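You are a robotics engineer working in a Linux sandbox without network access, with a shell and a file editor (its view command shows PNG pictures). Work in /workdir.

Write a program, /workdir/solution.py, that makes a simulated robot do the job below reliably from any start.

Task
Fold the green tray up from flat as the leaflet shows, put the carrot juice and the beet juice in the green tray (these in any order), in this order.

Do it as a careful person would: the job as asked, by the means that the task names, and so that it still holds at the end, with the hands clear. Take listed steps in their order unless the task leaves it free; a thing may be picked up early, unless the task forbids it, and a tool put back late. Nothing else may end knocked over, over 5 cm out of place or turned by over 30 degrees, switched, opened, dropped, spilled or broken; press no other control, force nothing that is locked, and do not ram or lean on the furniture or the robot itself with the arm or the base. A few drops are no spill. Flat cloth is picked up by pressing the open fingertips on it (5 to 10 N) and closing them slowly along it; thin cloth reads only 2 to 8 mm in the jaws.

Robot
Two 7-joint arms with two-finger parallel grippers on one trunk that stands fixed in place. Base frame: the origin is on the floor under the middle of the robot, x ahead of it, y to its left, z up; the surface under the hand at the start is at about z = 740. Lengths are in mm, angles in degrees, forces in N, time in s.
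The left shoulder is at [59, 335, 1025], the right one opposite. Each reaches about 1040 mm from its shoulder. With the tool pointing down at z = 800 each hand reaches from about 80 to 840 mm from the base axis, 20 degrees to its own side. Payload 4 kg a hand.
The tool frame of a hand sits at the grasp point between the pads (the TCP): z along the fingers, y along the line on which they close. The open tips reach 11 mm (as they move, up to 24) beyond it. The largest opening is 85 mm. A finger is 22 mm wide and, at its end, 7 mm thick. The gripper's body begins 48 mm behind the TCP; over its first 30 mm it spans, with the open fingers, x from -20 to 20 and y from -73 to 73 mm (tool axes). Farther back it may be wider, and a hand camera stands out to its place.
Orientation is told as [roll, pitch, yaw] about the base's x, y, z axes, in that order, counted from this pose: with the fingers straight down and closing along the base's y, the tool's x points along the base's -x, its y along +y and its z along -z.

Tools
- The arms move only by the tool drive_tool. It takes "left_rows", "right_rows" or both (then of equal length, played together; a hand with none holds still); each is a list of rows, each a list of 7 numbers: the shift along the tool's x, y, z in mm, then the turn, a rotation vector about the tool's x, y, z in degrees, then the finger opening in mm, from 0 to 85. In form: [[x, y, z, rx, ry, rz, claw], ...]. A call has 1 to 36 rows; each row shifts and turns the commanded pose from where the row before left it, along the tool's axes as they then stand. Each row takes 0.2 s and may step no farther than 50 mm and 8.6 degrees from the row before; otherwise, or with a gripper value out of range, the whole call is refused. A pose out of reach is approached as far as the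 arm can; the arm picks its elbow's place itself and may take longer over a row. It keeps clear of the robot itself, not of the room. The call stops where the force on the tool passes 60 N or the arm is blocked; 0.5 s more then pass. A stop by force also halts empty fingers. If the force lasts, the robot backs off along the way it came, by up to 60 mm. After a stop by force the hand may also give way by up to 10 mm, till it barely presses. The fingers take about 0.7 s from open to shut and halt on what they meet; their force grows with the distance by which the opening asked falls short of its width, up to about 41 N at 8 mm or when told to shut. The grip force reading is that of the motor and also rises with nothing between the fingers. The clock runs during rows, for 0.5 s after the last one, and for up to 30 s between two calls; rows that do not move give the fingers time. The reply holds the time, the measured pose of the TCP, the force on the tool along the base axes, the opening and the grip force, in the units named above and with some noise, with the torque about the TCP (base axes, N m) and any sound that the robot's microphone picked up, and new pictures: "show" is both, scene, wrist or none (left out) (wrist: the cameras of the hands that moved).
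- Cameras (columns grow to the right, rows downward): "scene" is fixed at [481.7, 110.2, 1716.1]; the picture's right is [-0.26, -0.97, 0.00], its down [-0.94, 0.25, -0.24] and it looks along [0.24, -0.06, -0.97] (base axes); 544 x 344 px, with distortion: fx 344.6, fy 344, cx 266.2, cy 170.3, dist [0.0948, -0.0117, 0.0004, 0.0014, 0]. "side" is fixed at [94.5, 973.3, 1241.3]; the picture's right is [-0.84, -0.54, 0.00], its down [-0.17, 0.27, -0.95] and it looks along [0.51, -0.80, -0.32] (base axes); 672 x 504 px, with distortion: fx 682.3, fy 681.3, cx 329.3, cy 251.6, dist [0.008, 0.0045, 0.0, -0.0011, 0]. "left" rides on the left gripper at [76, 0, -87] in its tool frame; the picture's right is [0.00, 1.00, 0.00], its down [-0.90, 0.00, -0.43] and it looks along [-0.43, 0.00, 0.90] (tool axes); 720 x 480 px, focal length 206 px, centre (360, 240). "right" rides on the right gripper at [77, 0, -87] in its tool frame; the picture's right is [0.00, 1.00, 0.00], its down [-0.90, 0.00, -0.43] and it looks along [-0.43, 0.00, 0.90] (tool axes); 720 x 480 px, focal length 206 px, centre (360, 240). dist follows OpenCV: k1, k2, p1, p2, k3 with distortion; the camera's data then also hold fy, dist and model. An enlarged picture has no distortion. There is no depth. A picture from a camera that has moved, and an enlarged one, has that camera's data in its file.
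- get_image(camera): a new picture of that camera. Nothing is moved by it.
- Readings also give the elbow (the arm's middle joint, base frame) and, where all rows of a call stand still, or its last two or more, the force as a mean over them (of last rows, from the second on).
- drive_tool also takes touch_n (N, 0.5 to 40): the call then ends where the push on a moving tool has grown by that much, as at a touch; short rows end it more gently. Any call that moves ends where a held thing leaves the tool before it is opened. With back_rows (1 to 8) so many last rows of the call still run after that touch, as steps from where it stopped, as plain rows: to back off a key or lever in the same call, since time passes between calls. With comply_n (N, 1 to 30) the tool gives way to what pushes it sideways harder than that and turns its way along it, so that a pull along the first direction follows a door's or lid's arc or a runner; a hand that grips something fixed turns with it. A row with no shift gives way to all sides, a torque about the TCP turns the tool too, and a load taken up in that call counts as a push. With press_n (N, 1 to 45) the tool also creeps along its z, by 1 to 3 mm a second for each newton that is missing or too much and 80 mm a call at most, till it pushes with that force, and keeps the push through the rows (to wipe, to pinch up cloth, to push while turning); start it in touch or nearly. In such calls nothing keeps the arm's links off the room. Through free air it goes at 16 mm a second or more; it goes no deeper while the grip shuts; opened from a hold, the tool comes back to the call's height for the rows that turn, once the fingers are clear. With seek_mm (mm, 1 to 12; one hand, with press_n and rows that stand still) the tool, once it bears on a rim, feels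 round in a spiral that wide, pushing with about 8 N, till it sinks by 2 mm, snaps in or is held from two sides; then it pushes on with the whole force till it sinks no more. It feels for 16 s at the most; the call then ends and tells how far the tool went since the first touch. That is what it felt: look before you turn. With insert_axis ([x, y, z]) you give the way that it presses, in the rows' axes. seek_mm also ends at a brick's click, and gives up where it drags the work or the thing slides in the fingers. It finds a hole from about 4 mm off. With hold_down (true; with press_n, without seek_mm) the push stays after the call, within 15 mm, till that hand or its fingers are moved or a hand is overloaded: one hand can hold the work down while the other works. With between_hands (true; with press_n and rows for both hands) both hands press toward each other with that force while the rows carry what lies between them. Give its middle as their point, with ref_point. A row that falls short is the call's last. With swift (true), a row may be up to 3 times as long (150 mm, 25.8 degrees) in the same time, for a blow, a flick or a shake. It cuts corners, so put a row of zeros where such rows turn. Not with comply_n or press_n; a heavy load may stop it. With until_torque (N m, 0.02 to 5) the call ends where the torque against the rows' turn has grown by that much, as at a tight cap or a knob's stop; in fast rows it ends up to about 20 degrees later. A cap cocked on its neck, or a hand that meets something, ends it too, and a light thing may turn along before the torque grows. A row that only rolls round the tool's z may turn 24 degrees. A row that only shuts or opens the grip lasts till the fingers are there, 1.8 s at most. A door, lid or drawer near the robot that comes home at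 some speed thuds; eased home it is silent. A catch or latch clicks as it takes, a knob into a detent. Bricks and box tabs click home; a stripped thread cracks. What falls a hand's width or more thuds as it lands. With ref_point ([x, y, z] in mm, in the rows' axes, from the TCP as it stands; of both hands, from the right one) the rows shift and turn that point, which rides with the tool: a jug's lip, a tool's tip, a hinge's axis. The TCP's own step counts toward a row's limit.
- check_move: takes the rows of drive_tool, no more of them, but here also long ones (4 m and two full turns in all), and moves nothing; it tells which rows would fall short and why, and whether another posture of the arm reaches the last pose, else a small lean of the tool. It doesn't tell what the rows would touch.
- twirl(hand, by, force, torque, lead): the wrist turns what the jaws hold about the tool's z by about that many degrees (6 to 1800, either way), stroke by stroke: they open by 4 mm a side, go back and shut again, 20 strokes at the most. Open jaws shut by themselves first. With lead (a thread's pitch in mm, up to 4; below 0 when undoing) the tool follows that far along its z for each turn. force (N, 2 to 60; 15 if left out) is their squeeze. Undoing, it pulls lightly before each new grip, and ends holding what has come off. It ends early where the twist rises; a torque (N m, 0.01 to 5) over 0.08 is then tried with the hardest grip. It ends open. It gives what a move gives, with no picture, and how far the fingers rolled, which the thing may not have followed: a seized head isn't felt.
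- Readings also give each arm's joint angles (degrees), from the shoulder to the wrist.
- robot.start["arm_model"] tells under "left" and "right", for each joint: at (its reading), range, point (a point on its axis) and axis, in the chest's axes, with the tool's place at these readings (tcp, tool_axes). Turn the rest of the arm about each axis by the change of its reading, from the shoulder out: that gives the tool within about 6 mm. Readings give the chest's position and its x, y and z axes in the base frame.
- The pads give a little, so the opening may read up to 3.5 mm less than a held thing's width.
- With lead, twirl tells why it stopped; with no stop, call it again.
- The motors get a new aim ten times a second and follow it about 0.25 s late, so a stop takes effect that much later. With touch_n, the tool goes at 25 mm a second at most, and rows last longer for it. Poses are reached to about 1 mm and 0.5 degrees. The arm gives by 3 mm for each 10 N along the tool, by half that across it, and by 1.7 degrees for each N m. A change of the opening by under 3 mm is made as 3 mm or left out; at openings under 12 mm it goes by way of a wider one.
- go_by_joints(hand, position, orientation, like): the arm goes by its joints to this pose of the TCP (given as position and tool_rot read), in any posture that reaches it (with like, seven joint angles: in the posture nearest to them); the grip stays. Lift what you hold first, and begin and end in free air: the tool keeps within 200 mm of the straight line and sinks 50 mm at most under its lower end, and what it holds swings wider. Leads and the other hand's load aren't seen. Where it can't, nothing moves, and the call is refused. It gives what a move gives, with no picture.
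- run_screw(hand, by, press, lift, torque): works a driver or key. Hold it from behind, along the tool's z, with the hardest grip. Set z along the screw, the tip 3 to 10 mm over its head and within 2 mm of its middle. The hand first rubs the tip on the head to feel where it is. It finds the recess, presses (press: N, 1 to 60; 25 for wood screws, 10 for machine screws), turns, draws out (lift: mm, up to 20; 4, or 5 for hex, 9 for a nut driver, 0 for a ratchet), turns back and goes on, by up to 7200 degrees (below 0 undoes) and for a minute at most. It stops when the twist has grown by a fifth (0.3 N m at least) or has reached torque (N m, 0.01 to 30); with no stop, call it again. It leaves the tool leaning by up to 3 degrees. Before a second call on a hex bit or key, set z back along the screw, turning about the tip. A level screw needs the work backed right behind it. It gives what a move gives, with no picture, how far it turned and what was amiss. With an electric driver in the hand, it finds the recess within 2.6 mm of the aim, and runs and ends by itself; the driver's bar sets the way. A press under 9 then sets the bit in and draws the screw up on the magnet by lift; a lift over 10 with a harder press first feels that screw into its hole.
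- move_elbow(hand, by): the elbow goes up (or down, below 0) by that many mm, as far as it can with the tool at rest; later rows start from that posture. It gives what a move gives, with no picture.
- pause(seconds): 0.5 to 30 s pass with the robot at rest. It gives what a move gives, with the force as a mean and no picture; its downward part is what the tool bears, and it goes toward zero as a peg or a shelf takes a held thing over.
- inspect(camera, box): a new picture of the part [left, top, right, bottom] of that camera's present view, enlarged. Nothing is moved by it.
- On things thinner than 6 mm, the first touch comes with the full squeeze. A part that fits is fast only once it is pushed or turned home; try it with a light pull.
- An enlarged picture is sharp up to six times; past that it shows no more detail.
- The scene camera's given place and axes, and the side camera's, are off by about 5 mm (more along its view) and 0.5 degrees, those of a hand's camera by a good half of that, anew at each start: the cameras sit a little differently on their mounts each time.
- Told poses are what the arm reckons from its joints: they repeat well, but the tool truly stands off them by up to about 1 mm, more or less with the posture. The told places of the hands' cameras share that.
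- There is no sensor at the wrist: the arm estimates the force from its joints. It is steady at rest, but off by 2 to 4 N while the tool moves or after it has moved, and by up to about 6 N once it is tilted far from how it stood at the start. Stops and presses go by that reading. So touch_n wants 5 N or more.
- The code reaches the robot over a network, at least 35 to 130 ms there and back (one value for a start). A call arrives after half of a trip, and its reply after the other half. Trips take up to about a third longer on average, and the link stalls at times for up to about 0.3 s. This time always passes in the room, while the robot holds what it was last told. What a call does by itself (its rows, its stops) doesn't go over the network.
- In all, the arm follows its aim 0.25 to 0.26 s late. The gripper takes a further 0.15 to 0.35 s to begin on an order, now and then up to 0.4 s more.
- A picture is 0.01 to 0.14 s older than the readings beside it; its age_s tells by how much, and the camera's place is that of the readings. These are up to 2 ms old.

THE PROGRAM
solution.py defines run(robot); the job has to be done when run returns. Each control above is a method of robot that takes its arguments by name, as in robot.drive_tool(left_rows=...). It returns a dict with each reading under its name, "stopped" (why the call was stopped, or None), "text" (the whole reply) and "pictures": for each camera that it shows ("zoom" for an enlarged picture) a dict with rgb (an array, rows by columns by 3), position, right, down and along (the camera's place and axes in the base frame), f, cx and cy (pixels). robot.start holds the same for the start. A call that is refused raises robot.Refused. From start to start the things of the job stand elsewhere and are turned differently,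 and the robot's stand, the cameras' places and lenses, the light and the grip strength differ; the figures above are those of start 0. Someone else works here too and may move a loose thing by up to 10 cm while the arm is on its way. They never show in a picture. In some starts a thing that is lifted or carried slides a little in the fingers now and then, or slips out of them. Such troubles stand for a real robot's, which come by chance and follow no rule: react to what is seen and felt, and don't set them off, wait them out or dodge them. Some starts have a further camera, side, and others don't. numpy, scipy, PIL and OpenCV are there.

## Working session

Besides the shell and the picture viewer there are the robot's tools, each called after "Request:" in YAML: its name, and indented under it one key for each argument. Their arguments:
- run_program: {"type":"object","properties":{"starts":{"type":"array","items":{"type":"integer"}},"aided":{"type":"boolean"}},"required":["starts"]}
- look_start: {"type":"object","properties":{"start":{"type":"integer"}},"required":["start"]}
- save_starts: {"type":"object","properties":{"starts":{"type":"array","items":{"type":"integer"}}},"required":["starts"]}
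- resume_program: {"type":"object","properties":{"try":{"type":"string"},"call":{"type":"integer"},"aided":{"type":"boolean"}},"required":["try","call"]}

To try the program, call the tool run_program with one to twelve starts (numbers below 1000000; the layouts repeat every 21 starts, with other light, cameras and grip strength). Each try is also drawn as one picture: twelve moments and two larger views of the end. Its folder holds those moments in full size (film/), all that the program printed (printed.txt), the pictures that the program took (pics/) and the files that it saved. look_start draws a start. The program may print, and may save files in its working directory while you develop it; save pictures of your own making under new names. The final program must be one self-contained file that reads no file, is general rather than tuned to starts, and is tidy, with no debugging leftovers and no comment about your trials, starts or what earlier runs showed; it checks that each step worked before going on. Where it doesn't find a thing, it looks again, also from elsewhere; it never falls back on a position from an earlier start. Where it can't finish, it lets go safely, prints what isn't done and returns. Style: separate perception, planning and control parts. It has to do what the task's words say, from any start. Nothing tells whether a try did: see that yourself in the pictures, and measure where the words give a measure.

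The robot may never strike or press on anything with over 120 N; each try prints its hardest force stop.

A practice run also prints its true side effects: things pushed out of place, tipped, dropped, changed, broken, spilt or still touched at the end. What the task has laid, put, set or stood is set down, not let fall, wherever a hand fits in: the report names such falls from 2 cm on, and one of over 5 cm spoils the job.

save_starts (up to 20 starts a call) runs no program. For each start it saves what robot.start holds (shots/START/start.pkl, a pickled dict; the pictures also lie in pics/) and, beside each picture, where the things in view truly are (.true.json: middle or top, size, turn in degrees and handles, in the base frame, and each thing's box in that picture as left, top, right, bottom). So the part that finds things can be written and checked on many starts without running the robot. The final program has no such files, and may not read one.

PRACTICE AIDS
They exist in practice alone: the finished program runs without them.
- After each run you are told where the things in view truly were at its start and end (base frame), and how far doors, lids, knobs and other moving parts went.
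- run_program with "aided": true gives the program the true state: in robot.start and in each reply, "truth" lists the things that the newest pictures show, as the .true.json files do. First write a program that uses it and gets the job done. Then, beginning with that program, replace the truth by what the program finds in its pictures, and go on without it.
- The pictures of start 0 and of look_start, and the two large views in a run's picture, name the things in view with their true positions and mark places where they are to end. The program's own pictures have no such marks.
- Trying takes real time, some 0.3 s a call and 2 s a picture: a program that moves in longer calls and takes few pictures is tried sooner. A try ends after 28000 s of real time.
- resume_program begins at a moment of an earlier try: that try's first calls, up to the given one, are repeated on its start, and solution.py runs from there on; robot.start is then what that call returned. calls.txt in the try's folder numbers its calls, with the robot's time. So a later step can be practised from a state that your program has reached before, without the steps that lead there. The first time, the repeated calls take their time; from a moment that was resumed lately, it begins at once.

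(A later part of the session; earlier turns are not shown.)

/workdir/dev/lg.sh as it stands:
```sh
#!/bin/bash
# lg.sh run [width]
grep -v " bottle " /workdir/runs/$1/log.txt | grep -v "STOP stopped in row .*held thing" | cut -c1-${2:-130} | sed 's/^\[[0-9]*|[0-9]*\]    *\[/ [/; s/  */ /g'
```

```bash
cd /workdir && for n in 45 57; do echo == $n; dev/lg.sh 037_start$n 150; done; echo == 52; dev/lg.sh 037_start52 140 | head -40; echo == 55;  dev/lg.sh 037_start55 140 | tail -32
```

```text
== 45
[24|58] calibrate True level 740.2 [np.float32(0.98), np.float32(0.97), np.float32(0.98), np.float32(0.97), np.float32(0.98)] [622.3 98.3 -85.3] err[
[25|58] slide [622.3 98.3 -85.3] -> [598.3 50.3 -90.3] left
[38|78] slid [600.8 52.5 -89.5] err[-0.2 -0.5 -0.5]
[38|78] slide [600.8 52.5 -89.5] -> [588.8 28.5 -94.5] left
[50|91] slid [592.3 31.1 -93. ] err[-0.7 -0.9 -0. ]
[50|91] raise the near wall r [ 0 -1] m7
[77|138] tray 0.97 [593. 30. -93.] err[-1. -1. -0.]
[77|138] raise the near wall r [ 0 -1] try 1 m6
[94|170] tray 0.97 [593.2 29.6 -93.1] err[-0.8 -1.4 -0.1]
[94|170] raise the near wall r [ 0 -1] try 2 m6
[111|202] tray 0.96 [593.5 29.4 -93.1] err[-0.5 -0.6 -0.1]
[111|202] raise the near wall r [ 0 -1] try 3 m6
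[128|234] tray 0.97 [593.6 29.5 -93.1] err[-0.4 -0.5 -0.1]
[128|234] raise the near wall r [ 0 -1] try 4 m6
[145|267] tray 0.97 [593.9 29.3 -93.2] err[-1.1 -0.7 -0.2]
[145|267] raise the near wall r [ 0 -1] try 5 m6
[162|298] tray 0.97 [593.9 29.2 -93.2] err[-1.1 -0.8 -0.2]
[162|298] PRINT Stopped: it was not possible to raise the near wall.
[167|310] PRINT Not done: raise the near wall; raise the far wall; turn in the near right ear; turn in the far right ear; turn in the near left ear; t
[168|310] end [593.9 29.2 -93.2] err[ 0.9 -1.8 -0.2] real 448s cpu 7s
== 57
[18|34] PRINT Could not survey the table yet: the blank is not where it was.
[37|68] PRINT Could not survey the table yet: the blank is not where it was.
[54|100] PRINT Could not survey the table yet: the blank is not where it was.
[73|134] PRINT Could not survey the table yet: the blank is not where it was.
[90|167] PRINT Could not survey the table yet: the blank is not where it was.
[109|200] PRINT Could not survey the table yet: the blank is not where it was.
[109|200] PRINT Stopped: the green blank was not found.
[111|205] PRINT Not done: raise the near wall; raise the far wall; turn in the near right ear; turn in the far right ear; turn in the near left ear; t
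[112|205] end [670. -53.4 -99.2] err[ 3. 0.6 -0.2] real 218s cpu 5s
== 52
[23|67] calibrate True level 740.3 [np.float32(0.97), np.float32(0.97), np.float32(0.98), np.float32(0.96), np.float32(0.98)] [657.6 -50.2 -
[24|67] slide [657.6 -50.2 -61.9] -> [585.6 81.8 -91.9] left
[37|90] slid [575.4 65.1 -81.9] err[-1.6 0.1 0.1]
[37|90] raise the near wall r [ 0 -1] m12
[64|136] tray 0.96 [578.3 63.4 -81.5] err[-0.7 -0.6 -0.5] FW=87/86 LFE=-30/-36 RFE=-60/-36
[64|136] raise the far wall l [ 0 -1] m6
[94|187] tray 0.87 [576.6 66.8 -81.1] err[-1.4 0.8 -0.1] BW=85/85 LBE=-36/-36 RBE=-38/-36
[94|187] turn in the near right ear r [ 0 -1] m14
[119|231] tray 0.97 [579.1 64.8 -80.3] err[-0.9 -1.2 -0.3] FW=72/73 RFE=74/86
[119|231] turn in the far right ear r [0 1] m14
[130|259] tray 0.96 [578.1 63.5 -81. ] err[-0.9 -1.5 0. ] BW=81/82 RBE=82/87
[130|259] turn in the near left ear l [ 0 -1] m14
[156|304] tray 0.96 [577.2 66.1 -80.9] err[-1.8 0.1 0.1] LFE=90/88
[156|304] turn in the far left ear l [ 0 -1] m14
[166|321] tray 0.96 [577.7 66.6 -80.9] err[-1.3 0.6 0.1] BW=76/74 LBE=90/84
[166|321] square the near wall l [ 0 -1] m14
[177|334] tray 0.95 [578.4 66.8 -80.9] err[-1.6 0.8 0.1] FW=86/86
[177|334] square the far wall l [ 0 -1] m14
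[188|346] tray 0.94 [577.8 67.3 -80.4] err[-1.2 1.3 -0.4] BW=88/86
[188|346] raise the left end l [1 0] m14
[205|377] tray 0.95 [578.7 64.2 -80.4] err[-0.3 -2.8 -0.4] LOW=34/41 LWT=4/1 LIW=4/1
[205|377] lock the left end l [ 0 -1] m14
[225|411] tray 0.98 [577.5 66.8 -80.4] err[-1.5 0.8 -0.4] LBE=90/90 LOW=90/90 LWT=84/73 LIW=96/106
[225|411] raise the right end r [-1 0] m14
[256|463] tray 0.96 [578.5 65.5 -80.8] err[-0.5 0.5 -0.8] ROW=34/41 RWT=6/1 RIW=5/1
[256|463] lock the right end r [ 0 -1] m14
[274|494] tray 0.60 [581.1 64.2 -81. ] err[ 1.1 -0.8 0. ] RFE=90/90 RBE=90/90 ROW=90/90 RWT=84/84 RIW=96/96
[281|509] pick carrot Grasp(hand='left', angle=np.float64(180.0), lean=np.float64(45.0), camera=1)
[291|532] grip 49.3 22.6
[295|538] tray 0.85 [578.1 63.3 -80.3] err[-1.9 -1.7 -0.3]
[297|538] held [1.8 0.5 0.3] 0 49.3
[299|543] feel True -0.4 [-0.9, 1.5, -2.4]
[301|546] placed [47. 0. 1.6]
[310|570] pick beet Grasp(hand='right', angle=np.float64(180.0), lean=np.float64(45.0), camera=1)
[320|591] grip 49.7 26.2
[324|596] tray 0.82 [577.6 64.1 -80.8] err[-2.4 -0.9 -0.8]
[326|596] held [ 2.7 1.2 -2.6] 0 49.7
[328|602] feel True 2.6 [-0.3, 0.1, -1.7]
[330|605] placed [-47. 0. 1.6]
[339|628] PRINT The tray is folded and holds both juices.
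== 55
[195|425] tray 0.96 [ 591.1 -121.8 -42.4] err[-1.9 0.2 -0.4] BW=72/73 LBE=91/83
[195|425] square the near wall l [0 1] m14
[207|448] tray 0.97 [ 591.2 -121.9 -42.4] err[-1.8 -0.9 -0.4] FW=88/86
[207|448] square the far wall l [ 0 -1] m14
[219|471] tray 0.95 [ 590.8 -122.2 -42.2] err[-2.2 -0.2 -0.2] BW=85/86
[219|471] raise the left end l [1 0] m14
[236|502] tray 0.96 [ 592.6 -122.9 -42.2] err[-0.4 -0.9 -0.2] LOW=36/41 LWT=4/1 LIW=4/1
[236|502] square the far wall l [ 0 -1] m14
[248|521] tray 0.95 [ 590.5 -121.7 -42.1] err[-2.5 0.3 -0.1]
[248|521] lock the left end l [ 0 -1] m14
[265|544] tray 0.98 [ 590.9 -122.2 -42. ] err[-2.1 -1.2 0. ] LFE=90/90 LBE=90/90 LOW=90/90 LWT=84/81 LIW=96/98
[265|544] square the far wall r [ 0 -1] m9
[292|595] tray 0.97 [ 593.7 -124.7 -42.8] err[ 0.7 -0.7 0.2] BW=91/91
[292|595] slide [ 593.7 -124.7 -42.8] -> [605.7 -88.7 -47.8] left
[309|635] slid [604.7 -93.1 -47.8] err[-1.3 -0.1 0.2]
[309|635] raise the right end r [-1 0] m14
[337|680] tray 0.97 [606.1 -94.1 -47.7] err[-0.9 -0.1 0.3] ROW=34/36 RWT=22/15 RIW=-4/3
[337|680] lock the right end r [0 1] m14
[356|713] tray 0.99 [606.7 -95.1 -48.1] err[-1.3 -0.1 -0.1] ROW=90/90 RWT=84/73 RIW=96/106
[362|731] pick carrot Grasp(hand='left', angle=np.float64(120.0), lean=np.float64(45.0), camera=1)
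[372|748] grip 49.7 20.1
[378|752] held [ 0.2 0.1 -1.5] 0 49.7
[380|758] feel True 0.5 [-0.9, -2.0, 1.3]
[382|761] placed [47. -0. 1.6]
[386|767] pick beet Grasp(hand='right', angle=np.float64(180.0), lean=np.float64(45.0), camera=1)
[396|786] grip 49.7 25.8
[402|793] held [ 1.2 -0.4 -0.4] 0 49.9
[404|802] feel True 0.1 [0.2, -2.1, -0.1]
[406|805] placed [-47. 0. 1.6]
[410|820] tray 0.82 [607.1 -94.1 -47.7] err[ 0.1 -0.1 0.3]
[410|820] PRINT The tray is folded and holds both juices.
[411|820] end [607.1 -94.1 -47.7] err[ 0.1 -0.1 0.3] FW=88/86 BW=88/89 LFE=90/90 LBE=90/90 LOW=90/90 LWT=84/83 LIW=96/96 RFE=90/90 RBE=90/9
```

View /workdir/runs/037_start57/film.png

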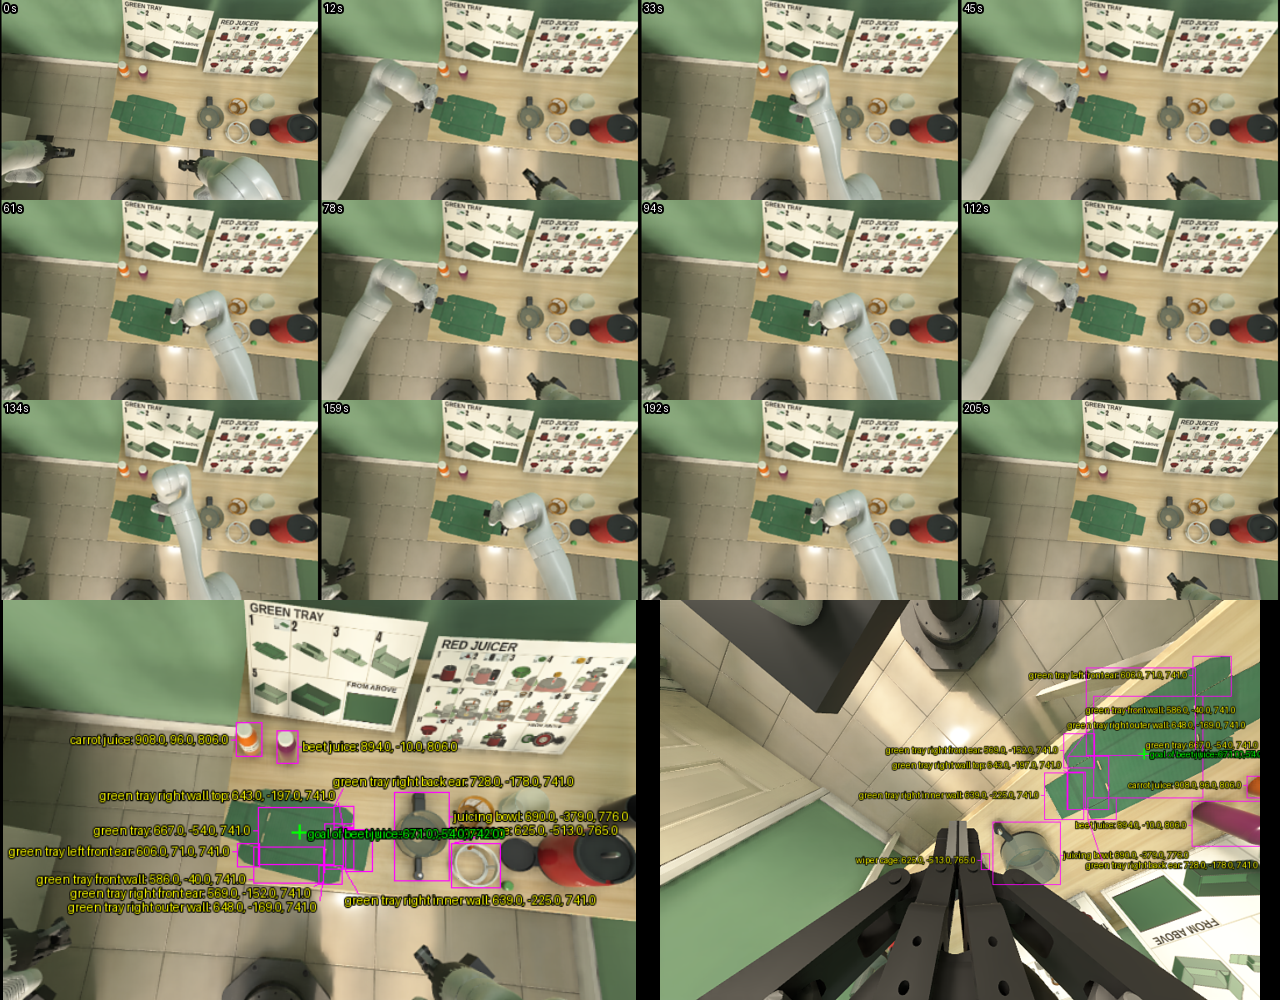

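```bash
cd /workdir; wc -l src/*; cat src/00_head.py src/10_models.py
```

```text
  122 src/00_head.py
  250 src/10_models.py
  133 src/20_view.py
  171 src/21_tray.py
   62 src/22_table.py
   99 src/23_bottle.py
  100 src/24_eyes.py
  236 src/30_steps.py
  146 src/31_room.py
   68 src/32_bottles.py
  131 src/40_arms.py
  316 src/50_job.py
 1834 total
"""Folds the green tray up from its flat blank and stands both juice bottles in it.

One hand presses the tray's floor on the table while the other folds: long walls, ears, then
each end rolled over the ears until its tabs catch.  Every step is checked in the pictures
against a model of the folded card and is repeated where it did not take.

Lengths are in mm, angles in degrees, forces in N.  The tray's own frame has u along its
length towards the robot's right, v across it away from the robot, and z up from the table.
"""
import re
from collections import namedtuple
from functools import partial
from itertools import product

import cv2
import numpy as np
from scipy.spatial.transform import Rotation

HANDS = ("left", "right")
U, V, Z = np.eye(3)


class GiveUp(Exception):
    """The job cannot be finished."""


class Setback(Exception):
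    """A step did not go as planned and has to be begun again."""


# ======================================================================== geometry

def sin(degrees):
    return np.sin(np.radians(degrees))


def cos(degrees):
    return np.cos(np.radians(degrees))


def dot(a, b):
    return (a * b).sum(-1)


def unit(v):
    return v / np.maximum(np.linalg.norm(v, axis=-1, keepdims=True), 1e-9)


def heading(degrees):
    return np.array([cos(degrees), sin(degrees), 0.0])


def azimuth(v):
    return np.degrees(np.arctan2(v[..., 1], v[..., 0]))


def angle_between(a, b):
    return np.degrees(np.arccos(np.clip(dot(a, b), -1, 1)))


def angle_about(a, b, axis):
    return np.degrees(np.arctan2(dot(np.cross(a, b), axis), dot(a, b)))


def turn(axis, degrees):
    """Rotation matrix, or a stack of them for an array of angles."""
    return Rotation.from_rotvec(np.multiply.outer(np.radians(degrees), unit(axis))).as_matrix()


def grid(*axes):
    return np.stack(np.meshgrid(*axes, indexing="ij"), -1).reshape(-1, len(axes)).astype(float)


def along_outline(polygon, spacing):
    """Evenly spread points on a closed polygon and the direction of the side each lies on."""
    points, directions = [], []
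    for a, b in zip(polygon, np.roll(polygon, -1, 0)):
        count = int(round(np.linalg.norm(b - a) / spacing))
        points += [a + (b - a) * (i + 0.5) / count for i in range(count)]
        directions += [unit(b - a)] * count
    return np.reshape(points, (-1, 3)), np.reshape(directions, (-1, 3))


def tool_axes(camera_side, lean_towards=U, lean=0.0):
    """Tool axes with the fingers down, the camera on the given side and the wrist leant over."""
    upright = np.column_stack([camera_side, np.cross(-Z, camera_side), -Z])
    return turn(np.cross(Z, lean_towards), lean) @ upright


FINGERS_DOWN = tool_axes(-U)


def axes_from_reading(roll_pitch_yaw):
    return Rotation.from_euler("xyz", roll_pitch_yaw, degrees=True).as_matrix() @ FINGERS_DOWN


def reading_from_axes(axes):
    return Rotation.from_matrix(axes @ FINGERS_DOWN.T).as_euler("xyz", degrees=True)


class Pose(namedtuple("Pose", "point axes opening")):
    def shifted(self, by):
        return self._replace(point=self.point + by)

    def drawn_back(self, by):
        return self.shifted(-by * self.axes[:, 2])

    def opened(self, opening):
        return self._replace(opening=opening)

    def at_least(self, height):
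        return self.shifted(max(height - self.point[2], 0) * Z)

    def gap(self, other):
        """Distance and angle to another pose."""
        turned = Rotation.from_matrix(self.axes.T @ other.axes).magnitude()
        return np.linalg.norm(other.point - self.point), np.degrees(turned)

    def towards(self, other, share):
        turned = Rotation.from_rotvec(share * Rotation.from_matrix(self.axes.T @ other.axes).as_rotvec())
        return Pose(self.point + share * (other.point - self.point), self.axes @ turned.as_matrix(), other.opening)


# ======================================================================== models

CARD = 1.6                      # thickness of the card
HALF_LENGTH, HALF_WIDTH = 90.5, 55.7
WALL = 51.5                     # height of a long wall
EAR_CREASE = 88.3
END_PANELS = {"outer": 51.9, "top": 4.5, "inner": 50.1}     # lengths of an end's walls and the strip between them
END_FLAP = sum(END_PANELS.values())

Panel = namedtuple("Panel", "parent crease outward outline")


def blank_panels():
    """The panels of the flat blank, parents first, keyed by kind and side."""
    def shape(su, sv, corners):
        return np.array([[su * u, sv * v, 0.0] for u, v in corners])

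    def both_halves(corners):
        return corners + [(u, -v) for u, v in reversed(corners)]

    floor = both_halves([(-HALF_LENGTH, HALF_WIDTH), (HALF_LENGTH, HALF_WIDTH)])
    panels = {"floor": Panel(None, None, None, shape(1, 1, floor))}
    wall = [(-EAR_CREASE, HALF_WIDTH), (-EAR_CREASE, 107.2), (EAR_CREASE, 107.2), (EAR_CREASE, HALF_WIDTH)]
    ear = [(EAR_CREASE, 58.3), (EAR_CREASE, 106), (113, 104.5), (139.4, 90.5), (139.4, 62.3), (135.4, 58.3)]
    for sv in (-1, 1):
        panels["wall", sv] = Panel("floor", sv * HALF_WIDTH * V, sv * V, shape(1, sv, wall))
        for su in (-1, 1):
            panels["ear", su, sv] = Panel(("wall", sv), su * EAR_CREASE * U, su * U, shape(su, sv, ear))
    end = {"outer": [(HALF_LENGTH, 56.5), (142.4, 56.5)],
           "top": [(142.4, 54.5), (146.9, 54.5)],
           "inner": [(146.9, 53.3), (HALF_LENGTH + END_FLAP, 50.5)]}
    for su in (-1, 1):
        parent = "floor"
        for kind, corners in end.items():
            panels[kind, su] = Panel(parent, su * corners[0][0] * U, su * U, shape(su, 1, both_halves(corners)))
            parent = (kind, su)
    return panels


PANELS = blank_panels()
CREASES = [key for key in PANELS if key != "floor"]


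def end_shape(end, outer, top, inner):
    return {("outer", end): outer, ("top", end): top, ("inner", end): inner}


def locked_shape(end):
    return end_shape(end, 89.5, 84.0, 95.5) | {("ear", end, side): 90.0 for side in (-1, 1)}


class Tray:
    """Where the tray lies and how far each crease is folded."""

    def __init__(self, level, values):
        self.level = level
        self.values = dict.fromkeys(CREASES, 0.0) | values

    def __getitem__(self, key):
        return self.values[key]

    def changed(self, values):
        return Tray(self.level, self.values | values)

    @property
    def place(self):
        return np.array([self["x"], self["y"], self["yaw"]])

    @property
    def origin(self):
        return np.array([self["x"], self["y"], self.level])

    @property
    def axes(self):
        return turn(Z, self["yaw"])

    def locked(self, end):
        return self["outer", end] > 80 and self["top", end] + self["inner", end] > 150

    def settled_creases(self):
        """The angles that the locked ends leave no doubt about."""
        ends = [end for end in (-1, 1) if self.locked(end)]
        walls = {("wall", side): 88.0 for side in (-1, 1)} if len(ends) == 2 else {}
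        return walls | {key: angle for end in ends for key, angle in locked_shape(end).items()}

    def local(self, points):
        return (points - self.origin) @ self.axes

    def to_base(self, pose):
        return Pose(self.origin + self.axes @ pose.point, self.axes @ pose.axes, pose.opening)

    def panel_frames(self):
        """For each panel the rotation and shift that take its flat outline to the base frame."""
        frames = {"floor": (self.axes, self.origin + CARD / 2 * Z)}
        for key in CREASES:
            panel = PANELS[key]
            axes, shift = frames[panel.parent]
            folded = axes @ turn(np.cross(panel.outward, Z), self[key])
            frames[key] = (folded, shift + (axes - folded) @ panel.crease)
        return frames

    def outlines(self):
        return [PANELS[key].outline @ axes.T + shift for key, (axes, shift) in self.panel_frames().items()]

    def rim(self, spacing=25.0):
        """Points round all panels, in the tray's frame."""
        points = np.vstack([np.vstack([o, along_outline(o, spacing)[0]]) for o in self.outlines()])
        return self.local(points)

    def distance(self, points):
        """Distance to the walls of the finished tray."""
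        u, v, z = np.moveaxis(np.abs(self.local(points)), -1, 0)
        aside = np.abs(np.maximum(u - (HALF_LENGTH - 2), v - HALF_WIDTH)) - 3
        return np.hypot(aside.clip(0), (z - WALL - CARD).clip(0))

    def holds(self, bottle):
        u, v, _ = np.abs(self.local(bottle.foot))
        return bottle.upright and u < HALF_LENGTH - 20 and v < HALF_WIDTH - 18


JUICES = ("carrot", "beet")
BOTTLE_RADIUS, BOTTLE_HEIGHT = 26.0, 132.0
BOTTLE_PARTS = {"body": ((0, 24.5), (3, 26), (84, 26)),        # rings as height and radius
                "shoulder": ((84, 26), (93, 26), (116, 16)),
                "cap": ((118, 18.5), (132, 18.5))}


class Bottle(namedtuple("Bottle", "foot axis")):
    @classmethod
    def standing(cls, level, x, y):
        return cls(np.array([x, y, level]), Z)

    @classmethod
    def lying(cls, level, x, y, direction):
        axis = heading(direction)
        return cls(np.array([x, y, level + BOTTLE_RADIUS]) - axis * BOTTLE_HEIGHT / 2, axis)

    @property
    def upright(self):
        return self.axis[2] > 0.7

    @property
    def middle(self):
        return self.foot + self.axis * BOTTLE_HEIGHT / 2

    def sides(self, angles):
        """Directions square to the axis; for a lying bottle, angle 0 is straight up."""
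        return turn(self.axis, angles) @ unit(np.cross(self.axis, np.cross(U if self.upright else Z, self.axis)))

    def surfaces(self):
        """Points on each part."""
        ring = self.sides(np.arange(0, 360, 20))
        return {part: np.vstack([self.foot + height * self.axis + radius * ring for height, radius in rings])
                for part, rings in BOTTLE_PARTS.items()}

    def distance(self, points):
        along = (points - self.middle) @ self.axis
        radial = np.linalg.norm(points - self.middle - along[..., None] * self.axis, axis=-1) - BOTTLE_RADIUS
        axial = np.abs(along) - BOTTLE_HEIGHT / 2
        return np.hypot(radial.clip(0), axial.clip(0)) + np.maximum(radial, axial).clip(None, 0)


PAD_HALF_WIDTH, PAD_THICKNESS = 11.0, 7.0


def finger_reach(opening):
    """How far the fingertips stand beyond the tool's centre: the fingers swing on links."""
    link, shut = 57.15, sin(-6)
    return 24 - link * (np.sqrt(1 - shut ** 2) - np.sqrt(1 - (shut + opening / 2 / link) ** 2))


def tips_at(point, axes, opening):
    """The pose that puts the middle between the fingertips at a point."""
    return Pose(point - finger_reach(opening) * axes[:, 2], axes, opening)


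def camera_point(pose):
    return pose.point + pose.axes @ [76, 0, -87]


def hand_spheres(pose):
    """Centres and radii of spheres that cover fingers, camera and wrist."""
    tip, half = finger_reach(pose.opening), pose.opening / 2
    spheres = [(0, 0, -70, 28), (0, 0, -108, 42), (0, 0, -155, 48), (0, 0, -205, 48), (0, 0, -255, 48),
               (0, 0, -305, 52), (84, 0, -98, 27), (55, 0, -114, 13)]
    for side in (-1, 1):
        spheres += [(0, side * (half + 3), tip - 9, 11), (0, side * (half + 4), tip - 28, 12),
                    (0, side * (0.85 * half + 20), tip - 54, 17), (0, side * (46 + 0.22 * half), -60, 20),
                    (62, side * 20, -168, 31)]
    spheres = np.array(spheres, float)
    return pose.point[..., None, :] + spheres[:, :3] @ np.swapaxes(pose.axes, -1, -2), spheres[:, 3]


SHOULDER = np.array([60.0, 333.0, 1025.0])      # of the left arm; the right one is its mirror image
UPPER_ARM, FOREARM, WRIST_TO_TOOL = 421.0, 314.0, 309.5
JOINT_LIMITS = np.array([175, 126, 175, 145, 175, 117, 175.0])
MIRROR = {"left": np.ones(3), "right": np.array([1.0, -1.0, 1.0])}


def arm_posture(hand, pose, swivel):
    """Joint angles for a pose with the elbow swung outwards by swivel, and the reach to spare."""
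    mirror = MIRROR[hand]
    y, z = pose.axes[..., 1] * mirror * mirror[1], pose.axes[..., 2] * mirror
    wrist = pose.point * mirror - WRIST_TO_TOOL * z - SHOULDER
    distance = np.linalg.norm(wrist, axis=-1, keepdims=True)
    line, length = wrist / distance, np.minimum(distance, UPPER_ARM + FOREARM - 0.5)
    ahead = (UPPER_ARM ** 2 - FOREARM ** 2 + length ** 2) / (2 * length)
    up = unit(Z - line * line[..., 2:])
    aside = np.sqrt(np.maximum(UPPER_ARM ** 2 - ahead ** 2, 0))
    elbow = ahead * line + aside * (cos(swivel) * up + sin(swivel) * np.cross(up, line))
    upper, fore = unit(elbow), unit(length * line - elbow)
    axis2, axis4, axis6 = unit(np.cross(Z, upper)), unit(np.cross(upper, fore)), unit(np.cross(fore, z))
    joints = [-azimuth(upper), angle_between(upper, Z), angle_about(axis2, axis4, upper), angle_between(upper, fore),
              angle_about(axis4, axis6, fore), angle_between(fore, z), angle_about(axis6, -y, z)]
    return np.stack(joints, -1), UPPER_ARM + FOREARM - distance[..., 0]


def other_hand(hand):
    return HANDS[hand == "left"]


def parking_pose(hand, opening=0.0):
    """Where an idle hand waits, out of the other's way and of the scene camera's view."""
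    return Pose([410, 330, 1020] * MIRROR[hand], tool_axes(heading(-135) * MIRROR[hand]), opening)


def distance_to_parked(hand, points):
    """Distance to a column round a parked hand and its wrist."""
    x, y, z = np.moveaxis(points - parking_pose(hand).point, -1, 0)
    return np.sqrt(x ** 2 + y ** 2 + (z - 85).clip(None, 0) ** 2) - 120


def measured_pose(reading, hand):
    return Pose(np.array(reading[hand + "_position"], float), axes_from_reading(reading[hand + "_tool_rot"]),
                float(np.clip(reading[hand + "_opening"], 0, 85)))


def robot_spheres(reading):
    """Spheres that cover both arms as they stand in a reading."""
    centres, radii = [], []
    for hand in HANDS:
        pose = measured_pose(reading, hand)
        elbow, wrist = np.array(reading[hand + "_elbow"]), pose.point - WRIST_TO_TOOL * pose.axes[:, 2]
        arm = np.vstack([np.linspace(wrist, elbow, 8), np.linspace(elbow, SHOULDER * MIRROR[hand], 9)])
        spheres, sizes = hand_spheres(pose)
        centres += [spheres, arm]
        radii += [sizes, np.full(len(arm), 68.0)]
    return np.vstack(centres), np.concatenate(radii)
```

```bash
cd /workdir; cat src/20_view.py src/21_tray.py
```

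```text
# ======================================================================== perception: pictures

SUBPIXEL = 4        # binary places of the coordinates handed to OpenCV's drawing functions


def fixed_point(pixels):
    return np.round(np.clip(pixels, -9000, 9000) * 2 ** SUBPIXEL).astype(np.int32)


def sample(image, pixels, outside=0.0):
    """Bilinear look-up at an array of pixel positions (rows x columns x 2)."""
    return cv2.remap(image, pixels.astype(np.float32), None, cv2.INTER_LINEAR, borderValue=outside)


class Camera:
    """What has been learnt about one camera: its mounting error and its colour cast."""

    def __init__(self, name):
        self.name = name
        self.mount = np.zeros(6)    # shift along and turn about the camera's own axes
        self.mount_spread = (3, 3, 3, 0.3, 0.3, 0.3) if name in HANDS else (5, 5, 8, 0.5, 0.5, 0.5)
        self.cast = np.zeros(3)     # added to the logarithms of red, green and blue


class View:
    """One picture with its camera, its colour features and the part that the robot may cover."""

    def __init__(self, camera, picture, reading):
        self.camera, self.picture = camera, picture
        self.told_axes = np.column_stack([picture[k] for k in ("right", "down", "along")])
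        rgb = picture["rgb"].astype(np.float32)
        self.shape = rgb.shape[:2]
        self.contrast = rgb[..., 1] - rgb[..., 0]
        self.logs = np.log(cv2.GaussianBlur(rgb, (0, 0), 0.7) + 5)
        self.covered = self.sphere_mask(*robot_spheres(reading))
        self.hidden = self.covered.copy()       # by the robot or by a bottle
        self.classify()

    def classify(self):
        """Rates each pixel from -1 (not the card) to 1 (the card); 0 where it may be hidden."""
        self.red, self.green, self.blue = np.moveaxis(self.logs + self.camera.cast.astype(np.float32), -1, 0)
        greenness = np.clip((self.green - self.red - 0.11) / 0.14, -1, 1)
        self.woody = (self.red - self.blue > 0.3) & (self.red > np.log(90))
        self.card = np.where(self.hidden & ~self.woody, np.where(greenness > 0.6, greenness, 0), greenness)

    @property
    def position(self):
        return self.picture["position"] + self.told_axes @ self.camera.mount[:3]

    def project(self, points):
        """Pixel positions and depths of points, with the camera's mounting error taken out."""
        axes = self.told_axes @ Rotation.from_rotvec(self.camera.mount[3:], degrees=True).as_matrix()
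        local = (points - self.position) @ axes
        depth = np.maximum(local[..., 2], 5.0)
        x, y = local[..., 0] / depth, local[..., 1] / depth
        if self.picture.get("dist") is not None:
            k1, k2, p1, p2, k3 = self.picture["dist"]
            r2 = np.minimum(x * x + y * y, 2.0)
            gain = 1 + r2 * (k1 + r2 * (k2 + r2 * k3))
            x, y = (x * gain + 2 * p1 * x * y + p2 * (r2 + 2 * x * x),
                    y * gain + p1 * (r2 + 2 * y * y) + 2 * p2 * x * y)
        column = self.picture["cx"] + self.picture["f"] * x
        row = self.picture["cy"] + self.picture.get("fy", self.picture["f"]) * y
        return np.stack([column, row], -1) - 0.5, local[..., 2]

    def pixels(self, points):
        return self.project(points)[0]

    def sphere_mask(self, centres, radii):
        mask = np.zeros(self.shape, np.uint8)
        for centre, radius in zip(centres, radii + 3):
            ray = centre - self.position
            distance = np.linalg.norm(ray)
            if distance < 1.2 * radius:
                continue
            rim = turn(ray, np.arange(0, 360, 24)) @ unit(np.cross(ray, [0.3, 0.5, 0.1]))
            pixels, depth = self.project(centre + rim * radius / np.sqrt(1 - (radius / distance) ** 2))
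            if depth.min() > 5:
                cv2.fillConvexPoly(mask, fixed_point(pixels), 1, shift=SUBPIXEL)
        return mask > 0


def pattern_search(score, start, steps, rounds):
    """Climbs a score one coordinate at a time, halving the steps whenever none helps."""
    best, steps = np.array(start, float), np.array(steps, float)
    best_score = score(best)
    for _ in range(rounds):
        for _ in range(12):
            before = best_score
            for change in np.vstack([np.diag(steps), -np.diag(steps)]):
                value = score(best + change)
                if value > best_score:
                    best, best_score = best + change, value
            if best_score == before:
                break
        steps = steps / 2
    return best, best_score


class Chart:
    """A square grid of cells on the table's plane."""

    LOW, SIZE = np.array([100.0, -700.0]), np.array([1100.0, 1400.0])

    def __init__(self, level, cell):
        self.cell = cell
        self.shape = tuple((self.SIZE / cell).astype(int))
        cells = grid(np.arange(self.shape[0]), np.arange(self.shape[1])).reshape(*self.shape, 2)
        self.points = np.dstack([self.LOW + cells * cell, np.full(self.shape, level)])

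    def cells(self, points):
        """Column and row of points."""
        return ((points[..., :2] - self.LOW) / self.cell)[..., ::-1]

    def lay(self, view, image, outside=0.0):
        pixels, depth = view.project(self.points)
        return np.where(depth > 20, sample(image.astype(np.float32), pixels, outside), outside).astype(np.float32)

    def read(self, image, points):
        column, row = np.moveaxis(np.round(self.cells(points)).astype(int), -1, 0)
        return image[np.clip(row, 0, self.shape[0] - 1), np.clip(column, 0, self.shape[1] - 1)]

    def draw(self, polygons):
        mask = np.zeros(self.shape, np.uint8)
        for polygon in polygons:
            cv2.fillConvexPoly(mask, fixed_point(self.cells(polygon)), 1, shift=SUBPIXEL)
        return mask


def disc(radius):
    return cv2.getStructuringElement(cv2.MORPH_ELLIPSE, (2 * radius + 1, 2 * radius + 1))


# ======================================================================== perception: the tray

PLACE = ("x", "y", "yaw")
CARD_GREEN = (0.40, 0.36)       # log ratios of green to red and to blue in neutral light
EDGE_SAMPLES = {key: along_outline(panel.outline, 5.0) for key, panel in PANELS.items()}


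def facing_frames(view, tray):
    """Panel frames moved to the card's face that looks at the camera."""
    eye, frames = view.position, {}
    for key, (axes, shift) in tray.panel_frames().items():
        frames[key] = (axes, shift + CARD / 2 * np.sign((eye - shift) @ axes[:, 2]) * axes[:, 2])
    return frames


def tray_silhouette(view, tray):
    outlines = [PANELS[key].outline @ axes.T + shift for key, (axes, shift) in facing_frames(view, tray).items()]
    pixels = fixed_point(view.pixels(np.vstack(outlines)))
    mask = np.zeros(view.shape, np.uint8)
    for polygon in np.split(pixels, np.cumsum([len(o) for o in outlines])[:-1]):
        cv2.fillConvexPoly(mask, polygon, 1, shift=SUBPIXEL)
    return mask


def overlap(views, tray):
    """Green pixels less other pixels inside the tray's silhouette."""
    total = 0.0
    for view in views:
        mask = tray_silhouette(view, tray)
        total += cv2.mean(view.card, mask)[0] * cv2.countNonZero(mask)
    return total


def agreement(views, tray):
    """From -1 to 1: how green the silhouette is and how little green lies right round it."""
    inside, around = [], []
    for view in views:
        mask = tray_silhouette(view, tray)
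        slack = int(np.clip(3 * view.picture["f"] / np.linalg.norm(view.position - tray.origin), 2, 8))
        band = cv2.dilate(mask, disc(slack + 4)) > cv2.dilate(mask, disc(slack))
        inside.append(view.card[(cv2.erode(mask, disc(1)) > 0) & ~view.hidden])
        around.append(view.card[band & ~view.hidden])
    inside, around = np.concatenate(inside), np.concatenate(around)
    return min(inside.mean(), (1 - around.clip(0).mean() * 3)) if min(len(inside), len(around)) > 100 else -1.0


def search_tray(views, tray):
    """Finds the tray, folded as given, anywhere on the table."""
    chart = Chart(tray.level, 4.0)
    green = sum(chart.lay(view, view.card) for view in views)
    best, half = (-np.inf, None), 58
    middle = chart.points[half, half]
    for yaw in np.arange(tray["yaw"] - 90, tray["yaw"] + 90, 4.0):
        shape = chart.draw(tray.changed({"x": middle[0], "y": middle[1], "yaw": yaw}).outlines())
        shape = shape[:2 * half + 1, :2 * half + 1].astype(np.float32)
        border = cv2.dilate(shape, disc(5)) - shape
        match = cv2.filter2D(green, -1, shape / shape.sum() - border / border.sum(), borderType=cv2.BORDER_CONSTANT)
        _, value, _, (column, row) = cv2.minMaxLoc(match)
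        if value > best[0]:
            best = (value, (*chart.points[row, column, :2], yaw))
    return fit_silhouette(views, tray.changed(dict(zip(PLACE, best[1]))), dict.fromkeys(PLACE, 4.0))


def fit_silhouette(views, tray, steps):
    """Adjusts the named values, in steps of the given sizes, till the silhouette fits best."""
    def with_values(values):
        return tray.changed(dict(zip(steps, values)))

    start = [tray[key] for key in steps]
    return with_values(pattern_search(lambda v: overlap(views, with_values(v)), start, list(steps.values()), 3)[0])


def choose_outcomes(views, tray, outcomes):
    """From each list of possible crease angles takes what fits best; in a tie, what is nearest."""
    for choices in outcomes:
        scores = np.array([overlap(views, tray.changed(choice)) for choice in choices])
        changes = np.array([sum(abs(angle - tray[key]) for key, angle in choice.items()) for choice in choices])
        tray = tray.changed(choices[(scores - changes * np.ptp(scores) / 2000).argmax()])
    return tray


def edge_points(view, tray, nudge=0.0):
    """Pixel positions of the sample points on all panels' edges, moved along the edges by nudge."""
    frames = facing_frames(view, tray)
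    return view.pixels(np.vstack([(points + nudge * directions) @ frames[key][0].T + frames[key][1]
                                  for key, (points, directions) in EDGE_SAMPLES.items()]))


def edge_trust(view, tray):
    """A weight for each edge sample: on a panel seen edge-on, the brown cut edge hides where the green ends."""
    frames = tray.panel_frames()
    facing = [np.abs(unit(points @ frames[key][0].T + frames[key][1] - view.position) @ frames[key][0][:, 2])
              for key, (points, _) in EDGE_SAMPLES.items()]
    return 0.3 * np.clip(np.concatenate(facing) / 0.6, 0.2, 1) ** 2


def find_edges(view, tray, search):
    """Which edge samples lie on the silhouette, their normals, and where the green really ends."""
    pixels = edge_points(view, tray)
    normals = unit(edge_points(view, tray, 1.0) - pixels)[:, ::-1] * [1, -1]
    offsets = np.arange(-search - 2, search + 2.1, 0.5)
    mask = tray_silhouette(view, tray).astype(np.float32)
    ends = sample(mask, pixels[:, None] + np.array([-2.5, 2.5])[:, None] * normals[:, None])
    normals = normals * np.where(ends[:, :1] >= ends[:, 1:], 1, -1)
    lines = pixels[:, None] + offsets[:, None] * normals[:, None]
    free = sample(view.hidden.astype(np.float32), lines, 1.0).max(1) == 0
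    card, contrast = sample(view.card, lines), sample(view.contrast, lines)
    drop = card[:, :-8] - card[:, 8:] - 0.02 * np.abs(offsets[4:-4])
    window = drop.argmax(1)[:, None] + np.arange(9)
    profile = np.take_along_axis(contrast, window, 1)
    green, other = profile[:, :2].mean(1), profile[:, -2:].mean(1)
    share = np.clip((profile - other[:, None]) / np.maximum(green - other, 1)[:, None], 0, 1)
    found = offsets[window[:, 0]] + 0.5 * (share.sum(1) - 0.5)
    keep = free & (np.abs(ends[:, 0] - ends[:, 1]) > 0.9) & (drop.max(1) > 1.0) & (green - other > 8)
    return keep, normals[keep], (pixels + found[:, None] * normals)[keep]


def fit_edges(views, tray, spreads, cameras=()):
    """Least-squares fit of the outline to the green edges.

    spreads names the tray's values to adjust and how far each may be off; the mounts of the
    given cameras are adjusted as well.
    """
    prior = np.array([tray[key] for key in spreads] + [0.0] * 6 * len(cameras))
    spread = np.array(list(spreads.values()) + [s for camera in cameras for s in camera.mount_spread])
    values = np.concatenate([prior[:len(spreads)], *[camera.mount for camera in cameras]])

    def apply(values):
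        for camera, mount in zip(cameras, values[len(spreads):].reshape(-1, 6)):
            camera.mount = mount
        return tray.changed(dict(zip(spreads, values)))

    for search in (7, 5, 3, 2):
        edges = [find_edges(view, apply(values), search) for view in views]

        def misses(values):
            state = apply(values)
            return np.concatenate([dot(edge_points(view, state)[keep] - found, normals)
                                   for view, (keep, normals, found) in zip(views, edges)])

        trust = np.concatenate([edge_trust(view, apply(values))[keep] for view, (keep, _, _) in zip(views, edges)])
        miss = misses(values)
        slopes = np.column_stack([(misses(values + 0.05 * e) - miss) / 0.05 for e in np.eye(len(values))])
        change = np.zeros(len(values))
        for _ in range(4):
            weight = trust / (1 + ((miss + slopes @ change) / (0.3 * search)) ** 2)
            change = -np.linalg.solve(slopes.T @ (slopes * weight[:, None]) + np.diag(spread ** -2),
                                      slopes.T @ (miss * weight) + (values - prior) / spread ** 2)
        values = values + change
    return apply(values)


def refit_tray(views, tray, outcomes=()):
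    """Fits place and creases anew; creases named in outcomes may have changed by any amount."""
    tray = fit_silhouette(views, choose_outcomes(views, tray, outcomes), dict.fromkeys(PLACE, 2.0))
    tray = choose_outcomes(views, tray, outcomes)
    settled, loose = tray.settled_creases(), [key for choices in outcomes for key in choices[0]]
    spreads = {key: 8.0 if key in loose else 3.0 for key in CREASES
               if key not in settled and (key in loose or tray[key])}
    return fit_edges(views, tray.changed(settled), dict.fromkeys(PLACE, 5.0) | spreads)


def balance_colours(view, tray):
    """Learns a camera's colour cast from the green of the card."""
    inside = (cv2.erode(tray_silhouette(view, tray), disc(2)) > 0) & ~view.hidden & (view.card > -0.5)
    if inside.sum() > 300:
        red, green, blue = np.median(view.logs[inside], 0)
        view.camera.cast = np.clip([green - red - CARD_GREEN[0], 0, green - blue - CARD_GREEN[1]], -0.25, 0.25)
        view.classify()
```

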